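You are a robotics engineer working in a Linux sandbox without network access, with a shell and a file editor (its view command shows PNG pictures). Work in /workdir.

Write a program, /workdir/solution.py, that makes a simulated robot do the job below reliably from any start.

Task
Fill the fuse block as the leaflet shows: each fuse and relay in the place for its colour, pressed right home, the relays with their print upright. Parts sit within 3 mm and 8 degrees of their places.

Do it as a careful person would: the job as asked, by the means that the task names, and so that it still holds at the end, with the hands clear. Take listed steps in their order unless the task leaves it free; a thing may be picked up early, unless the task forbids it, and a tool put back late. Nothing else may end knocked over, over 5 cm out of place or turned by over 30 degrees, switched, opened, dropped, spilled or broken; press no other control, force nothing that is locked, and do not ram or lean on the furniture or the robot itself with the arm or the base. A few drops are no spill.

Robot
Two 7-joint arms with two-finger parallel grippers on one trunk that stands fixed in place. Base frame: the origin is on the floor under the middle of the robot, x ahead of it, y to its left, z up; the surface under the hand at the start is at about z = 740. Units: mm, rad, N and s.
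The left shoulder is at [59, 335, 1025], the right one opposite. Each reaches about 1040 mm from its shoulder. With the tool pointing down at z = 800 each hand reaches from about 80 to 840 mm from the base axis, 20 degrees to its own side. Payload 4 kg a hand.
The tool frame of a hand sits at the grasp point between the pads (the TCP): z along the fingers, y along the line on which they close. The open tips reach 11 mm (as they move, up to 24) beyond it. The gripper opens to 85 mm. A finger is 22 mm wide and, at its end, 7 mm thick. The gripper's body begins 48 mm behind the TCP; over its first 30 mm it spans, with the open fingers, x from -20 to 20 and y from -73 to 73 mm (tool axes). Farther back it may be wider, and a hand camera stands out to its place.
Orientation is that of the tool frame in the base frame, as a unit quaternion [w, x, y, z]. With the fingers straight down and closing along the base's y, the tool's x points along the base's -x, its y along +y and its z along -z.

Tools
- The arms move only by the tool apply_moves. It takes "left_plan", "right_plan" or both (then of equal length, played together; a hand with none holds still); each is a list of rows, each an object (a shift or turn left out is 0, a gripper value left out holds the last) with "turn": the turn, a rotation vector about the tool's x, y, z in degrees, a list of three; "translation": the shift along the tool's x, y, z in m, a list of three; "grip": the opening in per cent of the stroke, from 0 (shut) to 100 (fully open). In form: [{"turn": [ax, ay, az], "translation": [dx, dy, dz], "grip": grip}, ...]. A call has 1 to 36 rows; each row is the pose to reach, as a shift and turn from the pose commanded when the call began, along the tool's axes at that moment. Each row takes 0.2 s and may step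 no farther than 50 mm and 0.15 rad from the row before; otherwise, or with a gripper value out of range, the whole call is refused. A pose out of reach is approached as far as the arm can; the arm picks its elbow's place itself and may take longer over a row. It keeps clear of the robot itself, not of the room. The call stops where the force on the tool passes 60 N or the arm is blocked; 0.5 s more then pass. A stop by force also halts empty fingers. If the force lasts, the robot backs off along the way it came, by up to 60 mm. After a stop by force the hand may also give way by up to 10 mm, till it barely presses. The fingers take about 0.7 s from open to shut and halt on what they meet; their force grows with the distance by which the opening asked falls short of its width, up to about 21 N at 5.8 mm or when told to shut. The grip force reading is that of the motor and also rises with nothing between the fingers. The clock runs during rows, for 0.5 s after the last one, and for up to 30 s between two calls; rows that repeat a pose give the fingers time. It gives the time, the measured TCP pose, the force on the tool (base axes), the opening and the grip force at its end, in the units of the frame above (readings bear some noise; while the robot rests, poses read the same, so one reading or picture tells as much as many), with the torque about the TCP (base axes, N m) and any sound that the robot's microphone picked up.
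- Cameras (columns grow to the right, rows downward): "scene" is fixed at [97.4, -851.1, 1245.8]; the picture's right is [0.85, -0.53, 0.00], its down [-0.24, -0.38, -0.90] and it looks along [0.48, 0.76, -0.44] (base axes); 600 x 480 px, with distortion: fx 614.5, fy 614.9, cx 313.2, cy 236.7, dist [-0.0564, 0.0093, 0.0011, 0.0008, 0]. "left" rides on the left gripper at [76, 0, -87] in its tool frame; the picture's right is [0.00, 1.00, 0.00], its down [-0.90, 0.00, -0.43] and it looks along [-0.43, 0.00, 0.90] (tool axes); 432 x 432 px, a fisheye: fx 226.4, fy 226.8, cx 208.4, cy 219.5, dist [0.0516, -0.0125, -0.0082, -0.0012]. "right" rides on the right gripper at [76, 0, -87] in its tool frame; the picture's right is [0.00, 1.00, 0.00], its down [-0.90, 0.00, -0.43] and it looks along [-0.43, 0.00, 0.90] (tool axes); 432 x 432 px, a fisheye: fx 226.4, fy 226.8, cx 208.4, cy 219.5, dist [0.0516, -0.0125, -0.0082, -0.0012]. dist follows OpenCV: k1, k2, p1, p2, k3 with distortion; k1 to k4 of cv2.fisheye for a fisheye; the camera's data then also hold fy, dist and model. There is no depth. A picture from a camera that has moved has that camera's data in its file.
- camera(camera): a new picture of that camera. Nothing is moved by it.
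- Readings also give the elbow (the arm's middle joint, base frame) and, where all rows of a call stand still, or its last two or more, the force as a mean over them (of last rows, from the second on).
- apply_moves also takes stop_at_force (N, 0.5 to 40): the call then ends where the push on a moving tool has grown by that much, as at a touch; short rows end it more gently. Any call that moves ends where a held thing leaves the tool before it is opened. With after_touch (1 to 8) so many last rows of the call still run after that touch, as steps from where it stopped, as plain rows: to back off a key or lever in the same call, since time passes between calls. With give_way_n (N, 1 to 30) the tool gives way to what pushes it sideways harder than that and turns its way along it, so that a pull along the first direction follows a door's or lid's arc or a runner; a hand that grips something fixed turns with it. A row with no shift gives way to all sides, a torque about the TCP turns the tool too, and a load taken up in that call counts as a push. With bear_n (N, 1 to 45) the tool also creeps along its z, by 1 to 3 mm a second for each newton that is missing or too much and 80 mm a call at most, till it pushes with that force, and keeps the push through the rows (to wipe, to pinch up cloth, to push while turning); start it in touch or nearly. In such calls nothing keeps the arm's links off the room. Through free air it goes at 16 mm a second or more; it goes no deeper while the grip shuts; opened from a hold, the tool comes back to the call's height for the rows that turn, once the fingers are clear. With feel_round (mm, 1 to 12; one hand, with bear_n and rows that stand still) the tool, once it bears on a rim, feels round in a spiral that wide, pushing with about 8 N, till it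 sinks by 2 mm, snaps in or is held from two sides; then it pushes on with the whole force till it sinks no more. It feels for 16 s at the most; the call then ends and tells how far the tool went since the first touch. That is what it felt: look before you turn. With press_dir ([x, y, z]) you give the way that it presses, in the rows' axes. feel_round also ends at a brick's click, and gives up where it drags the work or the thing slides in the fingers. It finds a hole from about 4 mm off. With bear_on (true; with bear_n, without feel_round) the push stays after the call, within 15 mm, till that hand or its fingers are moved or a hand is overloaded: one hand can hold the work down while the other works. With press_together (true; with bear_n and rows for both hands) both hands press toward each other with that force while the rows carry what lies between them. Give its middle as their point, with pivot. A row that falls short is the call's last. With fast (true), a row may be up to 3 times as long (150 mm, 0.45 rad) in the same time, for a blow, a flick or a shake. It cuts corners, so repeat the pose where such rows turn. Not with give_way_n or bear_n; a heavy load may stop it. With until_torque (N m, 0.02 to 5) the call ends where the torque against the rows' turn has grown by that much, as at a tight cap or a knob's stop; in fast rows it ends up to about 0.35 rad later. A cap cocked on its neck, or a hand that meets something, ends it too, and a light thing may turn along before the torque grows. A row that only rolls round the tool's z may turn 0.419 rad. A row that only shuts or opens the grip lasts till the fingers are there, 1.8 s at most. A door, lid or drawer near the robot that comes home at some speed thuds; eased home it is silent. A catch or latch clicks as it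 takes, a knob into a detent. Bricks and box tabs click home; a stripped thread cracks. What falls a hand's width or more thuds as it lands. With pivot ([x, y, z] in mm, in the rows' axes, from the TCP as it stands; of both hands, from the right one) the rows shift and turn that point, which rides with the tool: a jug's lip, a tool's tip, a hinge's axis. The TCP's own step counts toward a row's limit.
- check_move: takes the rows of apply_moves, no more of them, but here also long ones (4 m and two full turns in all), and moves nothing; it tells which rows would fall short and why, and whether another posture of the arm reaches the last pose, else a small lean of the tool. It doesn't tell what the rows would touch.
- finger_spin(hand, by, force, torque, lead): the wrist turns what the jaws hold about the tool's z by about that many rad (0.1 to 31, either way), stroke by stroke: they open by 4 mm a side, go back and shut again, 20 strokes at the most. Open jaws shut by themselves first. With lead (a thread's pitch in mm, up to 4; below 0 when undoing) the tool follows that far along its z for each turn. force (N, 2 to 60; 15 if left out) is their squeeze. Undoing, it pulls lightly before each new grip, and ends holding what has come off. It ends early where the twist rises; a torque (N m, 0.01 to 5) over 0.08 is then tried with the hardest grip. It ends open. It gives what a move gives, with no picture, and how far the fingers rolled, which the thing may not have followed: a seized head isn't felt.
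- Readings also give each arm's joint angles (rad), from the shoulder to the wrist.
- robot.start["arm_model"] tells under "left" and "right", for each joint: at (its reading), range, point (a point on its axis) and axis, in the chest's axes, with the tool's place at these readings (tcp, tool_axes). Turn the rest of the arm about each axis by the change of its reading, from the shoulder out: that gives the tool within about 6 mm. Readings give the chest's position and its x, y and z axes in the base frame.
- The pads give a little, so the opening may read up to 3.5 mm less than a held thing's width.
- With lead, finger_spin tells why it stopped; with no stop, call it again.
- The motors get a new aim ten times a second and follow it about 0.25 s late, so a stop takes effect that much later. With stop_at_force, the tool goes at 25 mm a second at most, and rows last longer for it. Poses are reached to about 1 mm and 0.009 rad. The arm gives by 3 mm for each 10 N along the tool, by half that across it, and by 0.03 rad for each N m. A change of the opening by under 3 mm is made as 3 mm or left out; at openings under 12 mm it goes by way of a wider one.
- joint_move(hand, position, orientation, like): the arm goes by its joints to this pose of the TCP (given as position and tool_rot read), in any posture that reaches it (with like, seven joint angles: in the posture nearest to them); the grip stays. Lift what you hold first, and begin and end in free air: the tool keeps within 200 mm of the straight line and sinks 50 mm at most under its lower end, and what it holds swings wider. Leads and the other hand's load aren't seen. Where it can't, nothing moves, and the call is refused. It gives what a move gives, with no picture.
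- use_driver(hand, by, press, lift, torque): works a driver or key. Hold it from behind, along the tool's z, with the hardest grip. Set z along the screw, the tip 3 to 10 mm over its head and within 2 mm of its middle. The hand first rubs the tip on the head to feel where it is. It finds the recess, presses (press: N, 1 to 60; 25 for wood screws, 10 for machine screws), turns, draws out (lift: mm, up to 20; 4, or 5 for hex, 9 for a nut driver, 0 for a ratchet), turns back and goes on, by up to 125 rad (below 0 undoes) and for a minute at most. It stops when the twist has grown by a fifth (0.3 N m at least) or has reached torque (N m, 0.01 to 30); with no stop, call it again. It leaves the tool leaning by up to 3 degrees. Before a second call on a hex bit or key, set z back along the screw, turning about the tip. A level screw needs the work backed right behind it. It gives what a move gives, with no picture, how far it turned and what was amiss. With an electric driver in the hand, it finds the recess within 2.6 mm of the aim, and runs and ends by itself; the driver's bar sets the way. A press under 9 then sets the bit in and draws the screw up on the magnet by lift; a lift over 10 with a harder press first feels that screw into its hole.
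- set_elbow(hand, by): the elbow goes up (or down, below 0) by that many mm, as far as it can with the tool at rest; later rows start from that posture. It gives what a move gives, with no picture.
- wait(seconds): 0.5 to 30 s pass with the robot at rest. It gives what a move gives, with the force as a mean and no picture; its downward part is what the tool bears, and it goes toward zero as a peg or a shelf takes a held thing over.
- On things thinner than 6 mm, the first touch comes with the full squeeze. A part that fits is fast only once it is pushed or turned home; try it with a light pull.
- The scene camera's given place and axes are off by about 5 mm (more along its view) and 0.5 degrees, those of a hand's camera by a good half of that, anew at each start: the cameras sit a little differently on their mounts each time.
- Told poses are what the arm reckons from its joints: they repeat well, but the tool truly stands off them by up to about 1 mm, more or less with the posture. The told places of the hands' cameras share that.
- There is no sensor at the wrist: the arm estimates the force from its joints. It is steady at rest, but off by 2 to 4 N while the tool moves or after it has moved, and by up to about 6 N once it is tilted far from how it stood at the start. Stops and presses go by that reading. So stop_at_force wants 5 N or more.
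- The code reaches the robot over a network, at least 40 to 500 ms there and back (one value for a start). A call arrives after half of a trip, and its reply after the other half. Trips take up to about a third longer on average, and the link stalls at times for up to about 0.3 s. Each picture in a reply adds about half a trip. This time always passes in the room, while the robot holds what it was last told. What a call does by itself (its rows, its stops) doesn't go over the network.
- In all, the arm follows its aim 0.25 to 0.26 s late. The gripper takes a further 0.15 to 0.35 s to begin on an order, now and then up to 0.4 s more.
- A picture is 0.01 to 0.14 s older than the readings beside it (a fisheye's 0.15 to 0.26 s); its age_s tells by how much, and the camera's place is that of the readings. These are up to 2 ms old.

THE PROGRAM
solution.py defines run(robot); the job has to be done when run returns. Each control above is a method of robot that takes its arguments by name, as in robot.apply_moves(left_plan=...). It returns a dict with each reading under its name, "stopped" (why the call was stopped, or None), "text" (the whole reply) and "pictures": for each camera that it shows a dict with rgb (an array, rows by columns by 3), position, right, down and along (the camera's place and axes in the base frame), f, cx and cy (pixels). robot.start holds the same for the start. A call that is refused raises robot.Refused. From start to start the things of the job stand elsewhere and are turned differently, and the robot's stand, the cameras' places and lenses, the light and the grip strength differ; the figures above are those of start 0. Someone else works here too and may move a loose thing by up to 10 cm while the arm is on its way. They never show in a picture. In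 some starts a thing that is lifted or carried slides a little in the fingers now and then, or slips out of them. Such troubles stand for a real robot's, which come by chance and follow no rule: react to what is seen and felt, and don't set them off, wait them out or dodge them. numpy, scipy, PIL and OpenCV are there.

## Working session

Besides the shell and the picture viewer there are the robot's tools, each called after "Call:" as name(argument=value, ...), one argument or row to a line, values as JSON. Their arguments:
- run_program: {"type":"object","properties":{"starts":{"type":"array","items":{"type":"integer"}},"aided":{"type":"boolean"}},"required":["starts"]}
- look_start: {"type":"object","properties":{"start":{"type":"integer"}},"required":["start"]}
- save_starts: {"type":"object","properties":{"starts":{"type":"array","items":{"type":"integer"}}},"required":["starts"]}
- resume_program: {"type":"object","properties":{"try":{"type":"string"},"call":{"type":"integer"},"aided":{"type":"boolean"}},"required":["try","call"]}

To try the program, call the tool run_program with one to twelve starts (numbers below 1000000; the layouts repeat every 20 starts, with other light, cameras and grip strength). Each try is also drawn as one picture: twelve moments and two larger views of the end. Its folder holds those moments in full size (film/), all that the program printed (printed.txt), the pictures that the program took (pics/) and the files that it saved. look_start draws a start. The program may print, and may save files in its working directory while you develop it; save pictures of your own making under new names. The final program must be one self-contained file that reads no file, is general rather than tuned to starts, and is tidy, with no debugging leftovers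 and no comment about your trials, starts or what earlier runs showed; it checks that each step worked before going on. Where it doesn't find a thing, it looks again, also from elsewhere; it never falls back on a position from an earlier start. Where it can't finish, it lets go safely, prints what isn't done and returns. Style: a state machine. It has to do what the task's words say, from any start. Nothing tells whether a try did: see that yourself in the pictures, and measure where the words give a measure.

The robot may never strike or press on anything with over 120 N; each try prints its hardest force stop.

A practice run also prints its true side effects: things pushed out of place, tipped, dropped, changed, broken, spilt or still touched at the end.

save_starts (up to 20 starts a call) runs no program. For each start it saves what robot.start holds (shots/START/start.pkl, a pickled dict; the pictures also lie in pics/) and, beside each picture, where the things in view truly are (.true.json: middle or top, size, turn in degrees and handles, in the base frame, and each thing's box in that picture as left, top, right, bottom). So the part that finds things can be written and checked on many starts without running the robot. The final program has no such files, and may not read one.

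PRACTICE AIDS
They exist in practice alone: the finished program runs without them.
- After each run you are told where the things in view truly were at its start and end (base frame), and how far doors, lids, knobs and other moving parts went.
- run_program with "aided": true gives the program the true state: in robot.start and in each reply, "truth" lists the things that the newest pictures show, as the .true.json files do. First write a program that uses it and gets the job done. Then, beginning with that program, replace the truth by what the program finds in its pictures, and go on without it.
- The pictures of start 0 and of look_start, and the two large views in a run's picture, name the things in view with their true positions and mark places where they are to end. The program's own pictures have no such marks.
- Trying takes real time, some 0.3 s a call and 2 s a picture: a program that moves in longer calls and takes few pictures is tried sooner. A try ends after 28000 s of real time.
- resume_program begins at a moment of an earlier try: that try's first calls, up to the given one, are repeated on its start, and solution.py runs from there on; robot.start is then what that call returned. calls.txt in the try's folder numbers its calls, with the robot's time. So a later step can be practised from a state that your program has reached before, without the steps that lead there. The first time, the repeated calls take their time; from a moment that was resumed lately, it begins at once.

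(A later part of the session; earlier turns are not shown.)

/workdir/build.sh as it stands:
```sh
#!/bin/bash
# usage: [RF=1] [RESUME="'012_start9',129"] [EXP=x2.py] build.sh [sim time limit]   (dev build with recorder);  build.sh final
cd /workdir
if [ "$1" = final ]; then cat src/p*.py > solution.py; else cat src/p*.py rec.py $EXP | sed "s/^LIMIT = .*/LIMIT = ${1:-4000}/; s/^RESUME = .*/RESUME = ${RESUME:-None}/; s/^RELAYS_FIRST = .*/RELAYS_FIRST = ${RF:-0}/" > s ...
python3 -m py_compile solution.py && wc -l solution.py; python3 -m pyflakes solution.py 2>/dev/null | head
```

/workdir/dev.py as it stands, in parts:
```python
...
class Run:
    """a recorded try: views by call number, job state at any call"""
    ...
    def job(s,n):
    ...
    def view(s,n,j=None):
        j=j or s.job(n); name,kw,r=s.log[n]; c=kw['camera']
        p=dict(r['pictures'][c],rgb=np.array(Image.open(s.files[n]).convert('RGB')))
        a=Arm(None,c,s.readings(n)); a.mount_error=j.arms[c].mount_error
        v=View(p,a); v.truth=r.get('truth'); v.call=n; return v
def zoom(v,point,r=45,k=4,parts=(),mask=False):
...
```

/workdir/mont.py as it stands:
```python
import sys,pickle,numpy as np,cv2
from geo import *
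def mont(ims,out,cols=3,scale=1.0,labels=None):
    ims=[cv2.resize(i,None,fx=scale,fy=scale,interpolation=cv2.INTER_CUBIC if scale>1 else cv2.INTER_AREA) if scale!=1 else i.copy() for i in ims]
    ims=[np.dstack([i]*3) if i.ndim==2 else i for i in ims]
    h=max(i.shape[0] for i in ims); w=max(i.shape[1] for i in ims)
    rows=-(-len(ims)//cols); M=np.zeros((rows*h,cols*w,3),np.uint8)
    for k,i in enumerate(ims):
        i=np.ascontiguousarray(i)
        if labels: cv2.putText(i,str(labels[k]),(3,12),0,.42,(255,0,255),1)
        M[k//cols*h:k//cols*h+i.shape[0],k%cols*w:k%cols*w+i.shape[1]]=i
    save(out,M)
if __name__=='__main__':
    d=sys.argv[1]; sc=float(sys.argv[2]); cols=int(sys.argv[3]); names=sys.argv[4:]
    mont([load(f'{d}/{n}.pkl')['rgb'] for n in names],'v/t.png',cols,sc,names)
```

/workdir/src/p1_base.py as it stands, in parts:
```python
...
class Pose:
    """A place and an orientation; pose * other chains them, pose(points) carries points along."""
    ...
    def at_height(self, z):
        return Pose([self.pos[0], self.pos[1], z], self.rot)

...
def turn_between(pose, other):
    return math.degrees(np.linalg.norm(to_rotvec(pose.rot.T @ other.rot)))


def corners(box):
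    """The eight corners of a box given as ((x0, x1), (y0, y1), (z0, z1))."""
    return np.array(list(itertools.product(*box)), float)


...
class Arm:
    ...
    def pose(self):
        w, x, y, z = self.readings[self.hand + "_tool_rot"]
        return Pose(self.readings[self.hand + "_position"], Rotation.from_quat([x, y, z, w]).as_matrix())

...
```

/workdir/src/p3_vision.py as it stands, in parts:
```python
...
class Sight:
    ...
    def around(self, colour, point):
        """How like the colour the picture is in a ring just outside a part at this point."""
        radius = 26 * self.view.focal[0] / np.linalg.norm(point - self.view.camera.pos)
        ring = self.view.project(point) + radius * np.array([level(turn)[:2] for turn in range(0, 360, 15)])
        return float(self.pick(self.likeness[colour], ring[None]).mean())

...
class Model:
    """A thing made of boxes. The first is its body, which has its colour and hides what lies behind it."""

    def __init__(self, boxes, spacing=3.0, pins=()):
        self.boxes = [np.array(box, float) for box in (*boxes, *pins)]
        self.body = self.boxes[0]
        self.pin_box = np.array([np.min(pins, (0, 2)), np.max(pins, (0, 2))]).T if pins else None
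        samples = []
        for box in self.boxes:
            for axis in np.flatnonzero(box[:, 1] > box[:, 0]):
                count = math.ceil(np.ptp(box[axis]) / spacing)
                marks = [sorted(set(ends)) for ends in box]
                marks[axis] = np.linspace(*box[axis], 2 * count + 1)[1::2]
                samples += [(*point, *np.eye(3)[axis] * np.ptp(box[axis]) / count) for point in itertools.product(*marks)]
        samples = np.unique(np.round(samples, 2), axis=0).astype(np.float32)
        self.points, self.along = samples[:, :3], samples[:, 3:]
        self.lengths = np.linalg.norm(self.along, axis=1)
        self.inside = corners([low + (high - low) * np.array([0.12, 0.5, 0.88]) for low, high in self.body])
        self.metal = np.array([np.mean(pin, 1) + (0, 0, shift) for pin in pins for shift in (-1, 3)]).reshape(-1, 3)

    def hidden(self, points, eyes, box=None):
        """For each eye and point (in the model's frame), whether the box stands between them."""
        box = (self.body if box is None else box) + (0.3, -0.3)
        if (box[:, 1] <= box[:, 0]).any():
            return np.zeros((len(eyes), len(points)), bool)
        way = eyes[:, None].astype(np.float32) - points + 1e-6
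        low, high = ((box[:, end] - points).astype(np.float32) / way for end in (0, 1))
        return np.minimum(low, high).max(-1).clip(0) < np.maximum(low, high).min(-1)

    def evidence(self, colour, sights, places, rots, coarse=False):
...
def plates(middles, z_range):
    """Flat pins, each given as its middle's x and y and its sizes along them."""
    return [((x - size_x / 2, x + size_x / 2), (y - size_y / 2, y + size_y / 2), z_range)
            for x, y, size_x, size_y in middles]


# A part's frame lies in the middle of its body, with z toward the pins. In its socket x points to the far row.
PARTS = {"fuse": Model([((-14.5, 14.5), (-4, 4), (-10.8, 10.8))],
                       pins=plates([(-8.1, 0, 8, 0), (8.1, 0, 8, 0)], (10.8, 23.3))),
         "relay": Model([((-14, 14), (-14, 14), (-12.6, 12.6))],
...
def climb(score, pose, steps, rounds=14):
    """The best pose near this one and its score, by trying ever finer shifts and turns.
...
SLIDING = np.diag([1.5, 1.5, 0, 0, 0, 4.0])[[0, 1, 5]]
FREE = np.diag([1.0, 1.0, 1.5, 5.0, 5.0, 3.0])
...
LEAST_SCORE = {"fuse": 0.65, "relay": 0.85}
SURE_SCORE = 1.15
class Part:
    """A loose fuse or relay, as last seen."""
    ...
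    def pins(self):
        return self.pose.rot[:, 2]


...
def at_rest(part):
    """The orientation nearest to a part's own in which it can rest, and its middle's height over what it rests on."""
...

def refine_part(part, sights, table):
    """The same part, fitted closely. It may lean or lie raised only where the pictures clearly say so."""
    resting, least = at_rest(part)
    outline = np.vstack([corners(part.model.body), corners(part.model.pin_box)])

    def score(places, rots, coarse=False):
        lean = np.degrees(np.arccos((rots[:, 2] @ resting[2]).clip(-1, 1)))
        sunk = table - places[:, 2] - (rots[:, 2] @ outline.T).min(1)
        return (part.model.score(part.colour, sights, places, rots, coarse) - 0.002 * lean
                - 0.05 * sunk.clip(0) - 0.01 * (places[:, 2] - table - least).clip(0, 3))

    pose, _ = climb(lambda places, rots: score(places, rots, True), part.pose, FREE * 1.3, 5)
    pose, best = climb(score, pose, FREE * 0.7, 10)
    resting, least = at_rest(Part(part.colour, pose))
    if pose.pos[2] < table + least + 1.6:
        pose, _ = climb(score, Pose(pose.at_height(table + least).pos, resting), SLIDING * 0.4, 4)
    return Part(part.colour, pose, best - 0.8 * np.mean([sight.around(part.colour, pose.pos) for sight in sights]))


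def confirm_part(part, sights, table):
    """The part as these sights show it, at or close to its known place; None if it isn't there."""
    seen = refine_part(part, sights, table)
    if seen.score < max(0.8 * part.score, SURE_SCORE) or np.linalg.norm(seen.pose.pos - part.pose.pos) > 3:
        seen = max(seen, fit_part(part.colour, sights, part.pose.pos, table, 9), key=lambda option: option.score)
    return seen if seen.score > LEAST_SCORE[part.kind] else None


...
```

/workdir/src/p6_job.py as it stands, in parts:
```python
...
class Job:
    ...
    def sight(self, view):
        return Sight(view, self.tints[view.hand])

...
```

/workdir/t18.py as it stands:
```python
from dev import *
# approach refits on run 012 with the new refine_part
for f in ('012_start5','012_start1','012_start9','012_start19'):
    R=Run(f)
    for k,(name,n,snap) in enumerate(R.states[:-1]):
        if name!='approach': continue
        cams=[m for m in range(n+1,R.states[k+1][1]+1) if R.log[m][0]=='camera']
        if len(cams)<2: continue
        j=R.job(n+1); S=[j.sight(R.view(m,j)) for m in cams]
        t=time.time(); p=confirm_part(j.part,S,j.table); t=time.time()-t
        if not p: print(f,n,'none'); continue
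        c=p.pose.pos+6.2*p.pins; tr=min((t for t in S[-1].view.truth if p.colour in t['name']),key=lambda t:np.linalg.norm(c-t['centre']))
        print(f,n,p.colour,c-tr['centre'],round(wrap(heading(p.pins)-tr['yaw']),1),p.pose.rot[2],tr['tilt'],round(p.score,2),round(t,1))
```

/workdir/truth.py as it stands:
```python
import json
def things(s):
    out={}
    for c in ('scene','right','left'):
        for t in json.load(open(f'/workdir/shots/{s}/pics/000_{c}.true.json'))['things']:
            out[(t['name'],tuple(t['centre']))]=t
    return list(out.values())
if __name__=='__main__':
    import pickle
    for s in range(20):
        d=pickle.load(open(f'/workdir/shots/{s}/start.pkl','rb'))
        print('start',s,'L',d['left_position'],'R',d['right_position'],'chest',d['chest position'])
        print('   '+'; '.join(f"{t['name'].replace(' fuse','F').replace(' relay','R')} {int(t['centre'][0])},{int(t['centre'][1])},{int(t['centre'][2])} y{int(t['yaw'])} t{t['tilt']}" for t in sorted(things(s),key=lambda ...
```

```bash
cd /workdir && cat > t19.py <<'E'
from dev import *
R=Run('012_start9'); n=214
k=[i for i,s in enumerate(R.states) if s[1]==n and s[0]=='approach'][0]
cams=[m for m in range(n+1,R.states[k+1][1]+1) if R.log[m][0]=='camera']
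j=R.job(n+1); S=[j.sight(R.view(m,j)) for m in cams]
print(j.part.pose.pos,j.part.pose.rot,j.part.score)
p=confirm_part(j.part,S,j.table); print(p.pose.pos,p.pose.rot)
print([t for t in S[-1].view.truth if 'green' in t['name']])
mont([zoom(s.view,p.pose.pos,50,4,[(p.model,p.pose)]) for s in S]+[zoom(s.view,p.pose.pos,50,4) for s in S],'v/t.png',4,1)
E
python3 t19.py;  grep -v '^   \[' runs/012_start9/notes.txt | cut -c1-170 | tail -22 | head -10
```

```text
[627.97 284.39 772.41] [[ 0.99  0.1   0.01]
 [ 0.1  -0.99  0.02]
 [ 0.01 -0.02 -1.  ]] 1.149154448325897
[627.82 284.39 770.72] [[ 0.99  0.11  0.  ]
 [ 0.1  -0.99  0.01]
 [ 0.   -0.01 -1.  ]]
[{'name': 'green fuse', 'centre': [458.0, 305.0, 744.0], 'size': [9.0, 29.0, 34.0], 'yaw': -117.0, 'tilt': 87, 'foot_top_z': [738.0, 749.0]}, {'name': 'green fuse', 'centre': [629.0, 284.0, 765.0], 'size': [9.0, 29.0, 34.0], 'yaw': 96.0, 'tilt': 0, 'foot_top_z': [748.0, 783.0]}]
approach t311.6 n179 yellow s2 at [487.8  49.  745. ] pins [-0. 10. -0.] sc 1.88 pass left cost 1.4 op 41.0 h 91
pick t351.1 n185 yellow s2 at [487.8  48.4 744.9] pins [-0. 10. -1.] sc 2.70 pass left cost 1.4 op 41.0 h 91
hand_over t358.1 n189 yellow s2 at [487.8  48.4 744.9] pins [-0. 10. -1.] sc 2.70 held [-5.6 -0.  20.4] [57.  0.  6.]
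inspect t374.2 n200 yellow s2 at [487.8  48.4 744.9] pins [-0. 10. -1.] sc 2.70 held [-0.1 -0.  19.2] [ 0. -0. 57.]
insert t375.5 n204 yellow s2 at [487.8  48.4 744.9] pins [-0. 10. -1.] sc 2.70 held [-0.3  0.  19.8] [ 0. -0. 57.]
choose t396.0 n214 
approach t396.0 n214 green s0 at [628.  284.4 772.4] pins [  0.   0. -10.] sc 1.15 insert left cost 0.3 op 20.0 h 6
pick t406.3 n220 green s0 at [627.7 284.4 770.5] pins [  0.   0. -10.] sc 1.12 insert left cost 0.4 op 20.0 h 6
insert t415.9 n224 green s0 at [627.7 284.4 770.5] pins [  0.   0. -10.] sc 1.12 held [-0.3  0.  19.6] [ 0. -0. 57.]
Traceback (most recent call last):
```

View /workdir/v/t.png

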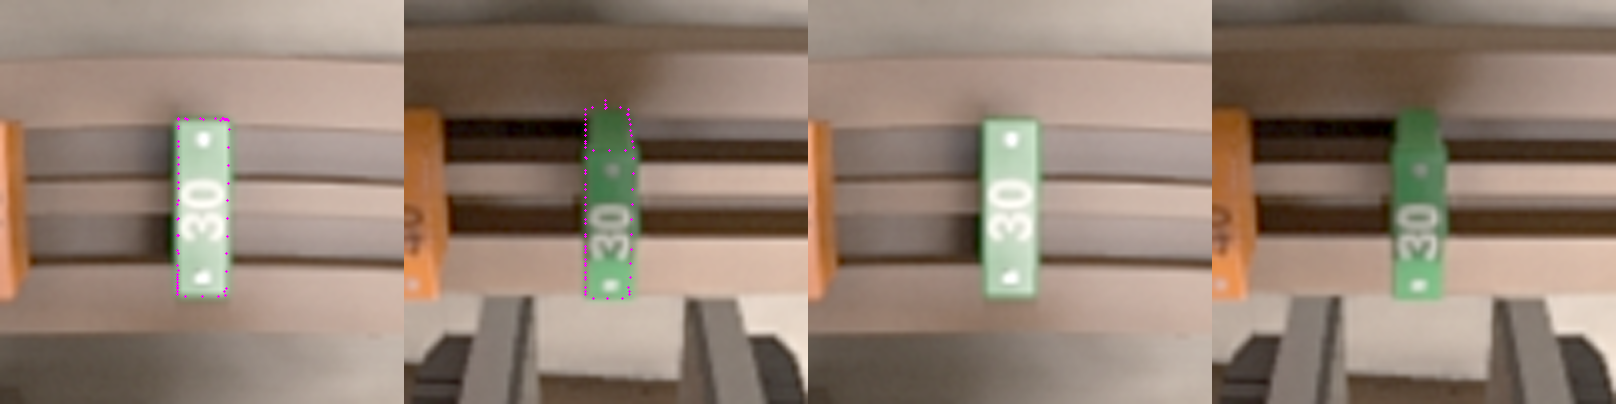

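```bash
cd /workdir && python3 - <<'E'
def sub(f,a,b):
    s=open(f).read(); assert s.count(a)==1,(f,a,s.count(a)); open(f,'w').write(s.replace(a,b))
p='/workdir/src/p3_vision.py'
sub(p,'''    """A thing made of boxes. The first is its body, which has its colour and hides what lies behind it."""
''','''    """A thing made of boxes, which form its coloured body and hide what lies behind them, and of flat metal pins."""
''')
sub(p,'''        self.body = self.boxes[0]
''','''        self.solids = [box for box in self.boxes if np.ptp(box, 1).all()]
        self.body = np.array([np.min(boxes, (0, 2)), np.max(boxes, (0, 2))], float).T
''')
sub(p,'''    def hidden(self, points, eyes, box=None):
        """For each eye and point (in the model's frame), whether the box stands between them."""
        box = (self.body if box is None else box) + (0.3, -0.3)
        if (box[:, 1] <= box[:, 0]).any():
            return np.zeros((len(eyes), len(points)), bool)
        way = eyes[:, None].astype(np.float32) - points + 1e-6
        low, high = ((box[:, end] - points).astype(np.float32) / way for end in (0, 1))
        return np.minimum(low, high).max(-1).clip(0) < np.maximum(low, high).min(-1)
''','''    def hidden(self, points, eyes):
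        """For each eye and point (in the model's frame), whether the body stands between them."""
        way = (eyes[:, None] - points + 1e-6).astype(np.float32).transpose(2, 0, 1)
        hidden = False
        for box in self.solids:
            low, high = ((box[:, end] + inset - points).T[:, None].astype(np.float32) / way for end, inset in ((0, 0.3), (1, -0.3)))
            hidden = hidden | (np.minimum(low, high).max(0).clip(0) < np.maximum(low, high).min(0))
        return hidden
''')
sub(p,'''Model([((-14.5, 14.5), (-4, 4), (-10.8, 10.8))],''','''Model([((-14.5, 14.5), (-4.5, 4.5), (-10.8, -7.3)), ((-14, 14), (-3.5, 3.5), (-7.3, 10.8))],''')
s=open(p).read()
a=s.index('def refine_part('); b=s.index('def confirm_part(')
s=s[:a]+'''def refine_part(part, sights, table):
    """The same part, fitted closely. It may lean or lie raised only where the pictures clearly say so."""
    outline = np.vstack([corners(box) for box in part.model.boxes])

    def score(places, rots, coarse=False):
        sunk = table - places[:, 2] - (rots[:, 2] @ outline.T).min(1)
        return part.model.score(part.colour, sights, places, rots, coarse) - 0.05 * (sunk - 0.5).clip(0)

    pose, _ = climb(lambda places, rots: score(places, rots, True), part.pose, FREE * 1.3, 5)
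    pose, best = climb(score, pose, FREE * 0.7, 9)
    rot, least = at_rest(Part(part.colour, pose))
    if pose.pos[2] < table + least + 3.5:
        resting, level_best = climb(score, Pose(pose.at_height(table + least).pos, rot), SLIDING * 0.5, 5)
    else:
        resting, level_best = climb(score, Pose(pose.pos, rot), FREE[[0, 1, 2, 5]] * 0.5, 5)
    if turn_between(pose, resting) < 5 or level_best > best - 0.2:
        pose, best = resting, max(best, level_best)
    return Part(part.colour, pose, best - 0.8 * np.mean([sight.around(part.colour, pose.pos) for sight in sights]))


'''+s[b:]
open(p,'w').write(s)
E
cat > t20.py <<'E'
from dev import *
D=[]
for f in ('012_start5','012_start1','012_start9','012_start19'):
    R=Run(f)
    for k,(name,n,snap) in enumerate(R.states[:-1]):
        if name!='approach': continue
        cams=[m for m in range(n+1,R.states[k+1][1]+1) if R.log[m][0]=='camera']
        if len(cams)<2: continue
        j=R.job(n+1); S=[j.sight(R.view(m,j)) for m in cams]
        p=confirm_part(j.part,S,j.table)
        if p: D.append((p,S))
def ev(v):
    cw,ch,bw,L,bl,pw,px=v
    m=Model([((-cw,cw),(-4.5,4.5),(-10.8,-10.8+ch)),((-bw,bw),(-3.5,3.5),(-10.8+ch,L))],pins=plates([(-px,0,pw,0),(px,0,pw,0)],(L,bl)))
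    return np.mean([climb(lambda a,b:m.score(p.colour,S,a,b),p.pose,FREE[[0,1,2,5]]*.3,5)[1] for p,S in D])
v=np.array([14.5,3.5,14,10.8,23.3,8,8.1]); best=ev(v); print(best)
for it in range(2):
  for i in range(7):
    for d in (.4,-.4):
        while True:
            w=v.copy(); w[i]+=d/(1+it); e=ev(w)
            if e>best: v,best=w,e
            else: break
  print(v,best)
E
export OMP_NUM_THREADS=1 OPENBLAS_NUM_THREADS=1; python3 t18.py; python3 t20.py
```

```text
012_start5 87 yellow [0.64 0.64 0.32] -0.1 [-0.    1.   -0.05] 87 2.57 0.5
012_start5 112 yellow [ 1.09 -0.07  0.32] -0.6 [-0.    1.   -0.05] 87 2.77 0.3
012_start5 148 yellow [0.55 0.34 0.32] -179.0 [ 0.    1.   -0.05] 87 2.59 0.3
012_start5 157 yellow [1.01 0.44 0.32] -179.4 [ 0.    1.   -0.05] 87 2.65 2.0
012_start5 194 green [0.99 0.02 1.54] 0.6 [-0.    1.   -0.05] 87 2.14 4.5
012_start1 87 yellow [ 0.27 -0.36  0.32] 0.1 [ 0.    1.   -0.05] 87 2.74 0.3
012_start1 125 yellow [-0.15 -0.61  0.32] 0.3 [ 0.    1.   -0.05] 87 2.6 0.3
012_start1 149 yellow [-0.39 -0.16  2.35] 0.3 [ 0.    1.   -0.05] 87 2.8 0.3
012_start1 180 yellow [1.13 3.12 3.39] 0.1 [ 0.    1.   -0.05] 87 1.97 2.4
012_start1 189 yellow [-19.93 111.64   9.63] -80.8 [-0.    1.   -0.05] 87 0.69 2.3
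012_start9 87 yellow [ 0.26 -0.05  0.62] 0.6 [ 0.    1.   -0.05] 87 2.79 0.4
012_start9 130 yellow [-1.1  -0.82  0.62] 0.5 [ 0.    1.   -0.05] 87 2.67 0.3
012_start9 179 yellow [-0.32 -0.51  0.62] -0.1 [ 0.    1.   -0.05] 87 2.71 0.3
012_start9 214 green [-1.3   0.1   0.19] 80.2 [ 0.  0. -1.] 0 1.36 0.3
012_start19 87 yellow [1.34 0.32 0.22] -0.3 [ 0.    1.   -0.05] 87 2.82 0.2
012_start19 123 yellow [-0.7  -0.77  0.22] 0.1 [-0.    1.   -0.05] 87 2.6 0.2
012_start19 134 none
012_start19 155 yellow [-0.24 -1.29  0.22] -0.3 [ 0.    1.   -0.05] 87 2.49 0.3
012_start19 166 yellow [-0.41  3.14 10.24] -88.4 [-0.    1.   -0.05] 87 0.79 2.3
012_start19 187 yellow [-0.24 -1.04  0.22] -0.0 [-0.    1.   -0.05] 87 2.41 0.3
012_start19 197 yellow [-0.45 -0.62  0.22] -0.9 [ 0.    1.   -0.05] 87 2.38 1.9
2.2226627315143306
[14.1  0.7 14.4 10.8 23.7  8.   8.1] 2.6950075729733167
[14.3  0.7 14.4 10.8 23.9  8.   7.9] 2.701946264161079
```

```bash
cd /workdir && python3 - <<'E'
def sub(f,a,b):
    s=open(f).read(); assert s.count(a)==1,(f,a,s.count(a)); open(f,'w').write(s.replace(a,b))
p='/workdir/src/p3_vision.py'
sub(p,'''((-14, 14), (-3.5, 3.5), (-7.3, 10.8))],''','''((-14.5, 14.5), (-3.5, 3.5), (-7.3, 10.8))],''')
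sub(p,'''(10.8, 23.3))),''','''(10.8, 23.6))),''')
s=open(p).read()
a=s.index('    pose, _ = climb(lambda places, rots: score(places, rots, True), part.pose, FREE'); b=s.index('def confirm_part(')
s=s[:a]+'''    pose, _ = climb(lambda places, rots: score(places, rots, True), part.pose, FREE * 1.3, 5)
    leaning, best = climb(score, pose, FREE * 0.7, 9)
    rot, least = at_rest(Part(part.colour, leaning))
    pose, level_best = climb(score, Pose(leaning.pos, rot), FREE[[0, 1, 2, 5]] * 0.6, 6)
    if level_best < best - 0.2 and turn_between(pose, leaning) > 5:
        pose, level_best = leaning, best
    if leaning.pos[2] < table + least + 6:
        ray = leaning.pos - np.mean([sight.view.camera.pos for sight in sights], 0)
        lowered = Pose(leaning.pos + ray * (table + least - leaning.pos[2]) / ray[2], rot)
        lying, lying_best = climb(score, lowered, SLIDING * 0.5, 6)
        if lying_best > level_best - 0.25:
            pose = lying
    return Part(part.colour, pose, best - 0.8 * np.mean([sight.around(part.colour, pose.pos) for sight in sights]))


'''+s[b:]
open(p,'w').write(s)
E
export OMP_NUM_THREADS=1 OPENBLAS_NUM_THREADS=1; python3 t18.py; cat t10.py; cat t7.py | head -30
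```

```text
012_start5 87 yellow [0.72 0.66 0.32] 0.4 [ 0.    1.   -0.05] 87 2.69 0.4
012_start5 112 yellow [ 1.12 -0.14  0.32] -0.3 [ 0.    1.   -0.05] 87 2.81 0.4
012_start5 148 yellow [0.52 0.18 0.32] -179.4 [ 0.    1.   -0.05] 87 2.53 0.4
012_start5 157 yellow [1.01 0.27 0.32] 180.0 [ 0.    1.   -0.05] 87 2.75 2.4
012_start5 194 green [0.4  0.59 0.32] 1.2 [-0.    1.   -0.05] 87 2.09 4.9
012_start1 87 yellow [ 0.21 -0.39  0.32] 0.3 [ 0.    1.   -0.05] 87 2.81 0.4
012_start1 125 yellow [-0.05 -0.8   0.32] 0.7 [-0.    1.   -0.05] 87 2.63 0.3
012_start1 149 yellow [-0.03 -0.27  0.32] 1.0 [-0.    1.   -0.05] 87 2.81 0.3
012_start1 180 yellow [0.54 3.42 0.32] 0.1 [ 0.    1.   -0.05] 87 1.97 2.6
012_start1 189 yellow [-19.72 109.68  12.38] -81.0 [-0.    1.   -0.05] 87 0.67 2.5
012_start9 87 yellow [ 0.21 -0.04  0.62] 0.3 [-0.    1.   -0.05] 87 2.9 0.3
012_start9 130 yellow [-0.97 -0.84  0.62] 0.5 [ 0.    1.   -0.05] 87 2.76 0.3
012_start9 179 yellow [-0.18 -0.65  0.62] 0.3 [ 0.    1.   -0.05] 87 2.76 0.3
012_start9 214 green [-1.37  0.1  -0.  ] 93.3 [ 0. -0. -1.] 0 1.38 0.5
012_start19 87 yellow [1.33 0.36 0.22] -0.5 [ 0.    1.   -0.05] 87 2.91 0.3
012_start19 123 yellow [-0.7  -0.77  0.22] 0.5 [ 0.    1.   -0.05] 87 2.62 0.4
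012_start19 134 none
012_start19 155 yellow [-0.33 -1.24  0.22] -0.7 [-0.    1.   -0.05] 87 2.44 0.3
012_start19 166 yellow [-0.26  3.48 10.84] -88.5 [ 0.    1.   -0.05] 87 0.76 2.8
012_start19 187 yellow [-0.33 -0.98  0.22] -0.5 [ 0.    1.   -0.05] 87 2.48 0.3
012_start19 197 yellow [-0.58 -0.71  0.22] -0.8 [-0.    1.   -0.05] 87 2.47 2.6
from dev import *
from t7 import sights_of,area_of,trueparts
for s in map(int,sys.argv[1:]):
    S,B=sights_of(s); V=[x.view for x in S]; S=S[6:20]+S[22:]; A,W=area_of(B); t1=time.time()
    st=find_stands(S,A); t2=time.time()
    P=find_parts(S,A,W,{c:2 for c in COLOURS},740); t3=time.time()
    sh=find_leaflet(V[:8],B['right'])
    T=[t for t in things(s) if t['name'].split()[1] in('fuse','relay')]
    bad=[(p.colour,p.pose.pos,p.score) for p in P if min(np.linalg.norm(p.pose.pos-t['centre']) for t in T if t['name'].startswith(p.colour))>10]
    print(s,len(st),len(P),round(t3-t2),'min score',round(min(p.score for p in P),2),bad,flush=True)
    pickle.dump(([(p.colour,p.pose.pos,p.pose.rot,p.score) for p in P],[(STANDS.index(m),p.pos,p.rot) for m,p in st],(sh.pos,sh.rot)),open(f'v/world{s}.pkl','wb'))
from dev import *
def sights_of(s):
    V,B=survey(s); S=[]
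    tint={h:table_tint([v for v in V if v.hand==h],B[h]) for h in HANDS}
    return [Sight(v,tint[v.hand]) for v in V],B
def area_of(B):
    b=B['left']; A=plane_grid(Pose([*b.pos[:2],740]),(-236,220),(-480,600),2.0); L=b.local(A)
    return A,~((L[...,0]>95)&(np.abs(L[...,1])<190))&~((np.abs(L[...,0]+4)<64)&(np.abs(L[...,1])<142))
def trueparts(t):
    c=np.array(t['centre'],float); out=[]
    for flip in ([0] if t['tilt']<80 or t['tilt']==87 else [0,180]):
        pins=-(about('z',t['yaw']+flip)@about('y',-t['tilt']))[:,2]
        out.append((c-pins*(6.2 if 'fuse' in t['name'] else 5.9),pins))
    return out
def draw(im,view,model,pose,col,k=1,off=(0,0)):
    eye=pose.local(view.camera.pos)[None]; vis=~model.hidden(model.points,eye)[0]
    for p in view.project(pose(model.points[vis])): cv2.circle(im,tuple(np.round(((p-off+.5)*k-.5)).astype(int)),1,col,-1)
def crop(sight,part,r=32,k=4,extra=()):
    v=sight.view; c=np.round(v.project(part.pose.pos)).astype(int)
    im=cv2.resize(gam(cv2.getRectSubPix(v.rgb,(2*r+1,2*r+1),tuple(map(float,c)))),None,fx=k,fy=k,interpolation=cv2.INTER_CUBIC)
    for p in (part,*extra): draw(im,v,p.model,p.pose,(255,0,255),k,c-r)
    return im
if __name__=='__main__':
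  for s in map(int,sys.argv[1:]):
    t0=time.time(); S,B=sights_of(s); S=S[6:20]+S[22:]; A,W=area_of(B); t1=time.time()
    st=find_stands(S,A); t2=time.time()
    sp=colour_spots(S,A,W,[*FUSE_HUES,*RELAY_COLOURS]); t3=time.time()
    T=[t for t in things(s) if t['name'].split()[1] in('fuse','relay')]
    ims=[];lab=[];hit=set();false=[];res=[]
    for c,p,l in sp:
```

```bash
cd /workdir && python3 - <<'E'
def sub(f,a,b):
    s=open(f).read(); assert s.count(a)==1,(f,a,s.count(a)); open(f,'w').write(s.replace(a,b))
p='/workdir/src/p3_vision.py'
sub(p,'''    """A thing made of boxes, which form its coloured body and hide what lies behind them, and of flat metal pins."""
''','''    """A thing made of boxes and flat metal pins. The first box is its body, which is coloured and hides what is behind."""
''')
sub(p,'''        self.solids = [box for box in self.boxes if np.ptp(box, 1).all()]
        self.body = np.array([np.min(boxes, (0, 2)), np.max(boxes, (0, 2))], float).T
''','''        self.body = self.boxes[0]
''')
sub(p,'''        hidden = False
        for box in self.solids:
            low, high = ((box[:, end] + inset - points).T[:, None].astype(np.float32) / way for end, inset in ((0, 0.3), (1, -0.3)))
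            hidden = hidden | (np.minimum(low, high).max(0).clip(0) < np.maximum(low, high).min(0))
        return hidden
''','''        low, high = ((ends - points).T[:, None].astype(np.float32) / way for ends in (self.body + (0.3, -0.3)).T)
        return np.minimum(low, high).max(0).clip(0) < np.maximum(low, high).min(0)
''')
sub(p,'''Model([((-14.5, 14.5), (-4.5, 4.5), (-10.8, -7.3)), ((-14.5, 14.5), (-3.5, 3.5), (-7.3, 10.8))],''','''Model([((-14.5, 14.5), (-4, 4), (-10.8, 10.8))],''')
sub(p,'''    return seen if seen.score > LEAST_SCORE[part.kind] else None''','''    return seen if seen.score > np.clip(0.6 * part.score, LEAST_SCORE[part.kind], SURE_SCORE) else None''')
E
export OMP_NUM_THREADS=1 OPENBLAS_NUM_THREADS=1; python3 t18.py; RF=1 ./build.sh 900
```

```text
012_start5 87 yellow [0.69 0.48 0.32] -0.1 [ 0.    1.   -0.05] 87 2.45 0.2
012_start5 112 yellow [ 1.11 -0.12  0.32] -0.3 [-0.    1.   -0.05] 87 2.57 0.2
012_start5 148 yellow [0.43 0.24 0.32] -179.5 [ 0.    1.   -0.05] 87 2.56 0.2
012_start5 157 yellow [0.9  0.34 0.32] -179.9 [-0.    1.   -0.05] 87 2.63 1.2
012_start5 194 green [0.56 0.55 0.32] 0.1 [-0.    1.   -0.05] 87 2.38 2.8
012_start1 87 yellow [ 0.23 -0.4   0.32] -0.1 [ 0.    1.   -0.05] 87 2.58 0.2
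012_start1 125 yellow [-0.25 -0.59  0.32] 1.4 [ 0.    1.   -0.05] 87 2.46 0.2
012_start1 149 yellow [-0.13 -0.31  0.32] 0.3 [-0.    1.   -0.05] 87 2.7 0.2
012_start1 180 yellow [0.72 0.16 0.32] -0.0 [ 0.    1.   -0.05] 87 2.16 0.2
012_start1 189 none
012_start9 87 yellow [0.25 0.01 0.62] 0.2 [-0.    1.   -0.05] 87 2.64 0.2
012_start9 130 yellow [-0.99 -0.75  0.62] 0.3 [ 0.    1.   -0.05] 87 2.57 0.2
012_start9 179 yellow [-0.2  -0.49  0.62] 0.1 [-0.    1.   -0.05] 87 2.67 0.2
012_start9 214 green [-1.02  0.31  0.2 ] -115.1 [ 0.  0. -1.] 0 1.16 0.2
012_start19 87 yellow [1.5  0.35 0.22] -0.3 [-0.    1.   -0.05] 87 2.65 0.2
012_start19 123 yellow [-0.59 -0.74  0.22] 0.1 [ 0.    1.   -0.05] 87 2.62 0.2
012_start19 134 none
012_start19 155 yellow [-0.17 -1.05  0.22] -0.5 [-0.    1.   -0.05] 87 2.58 0.2
012_start19 166 none
012_start19 187 yellow [-0.24 -0.87  0.22] -0.4 [-0.    1.   -0.05] 87 2.59 0.2
012_start19 197 yellow [-0.55 -0.62  0.22] -0.7 [-0.    1.   -0.05] 87 2.27 1.2
1755 solution.py
```

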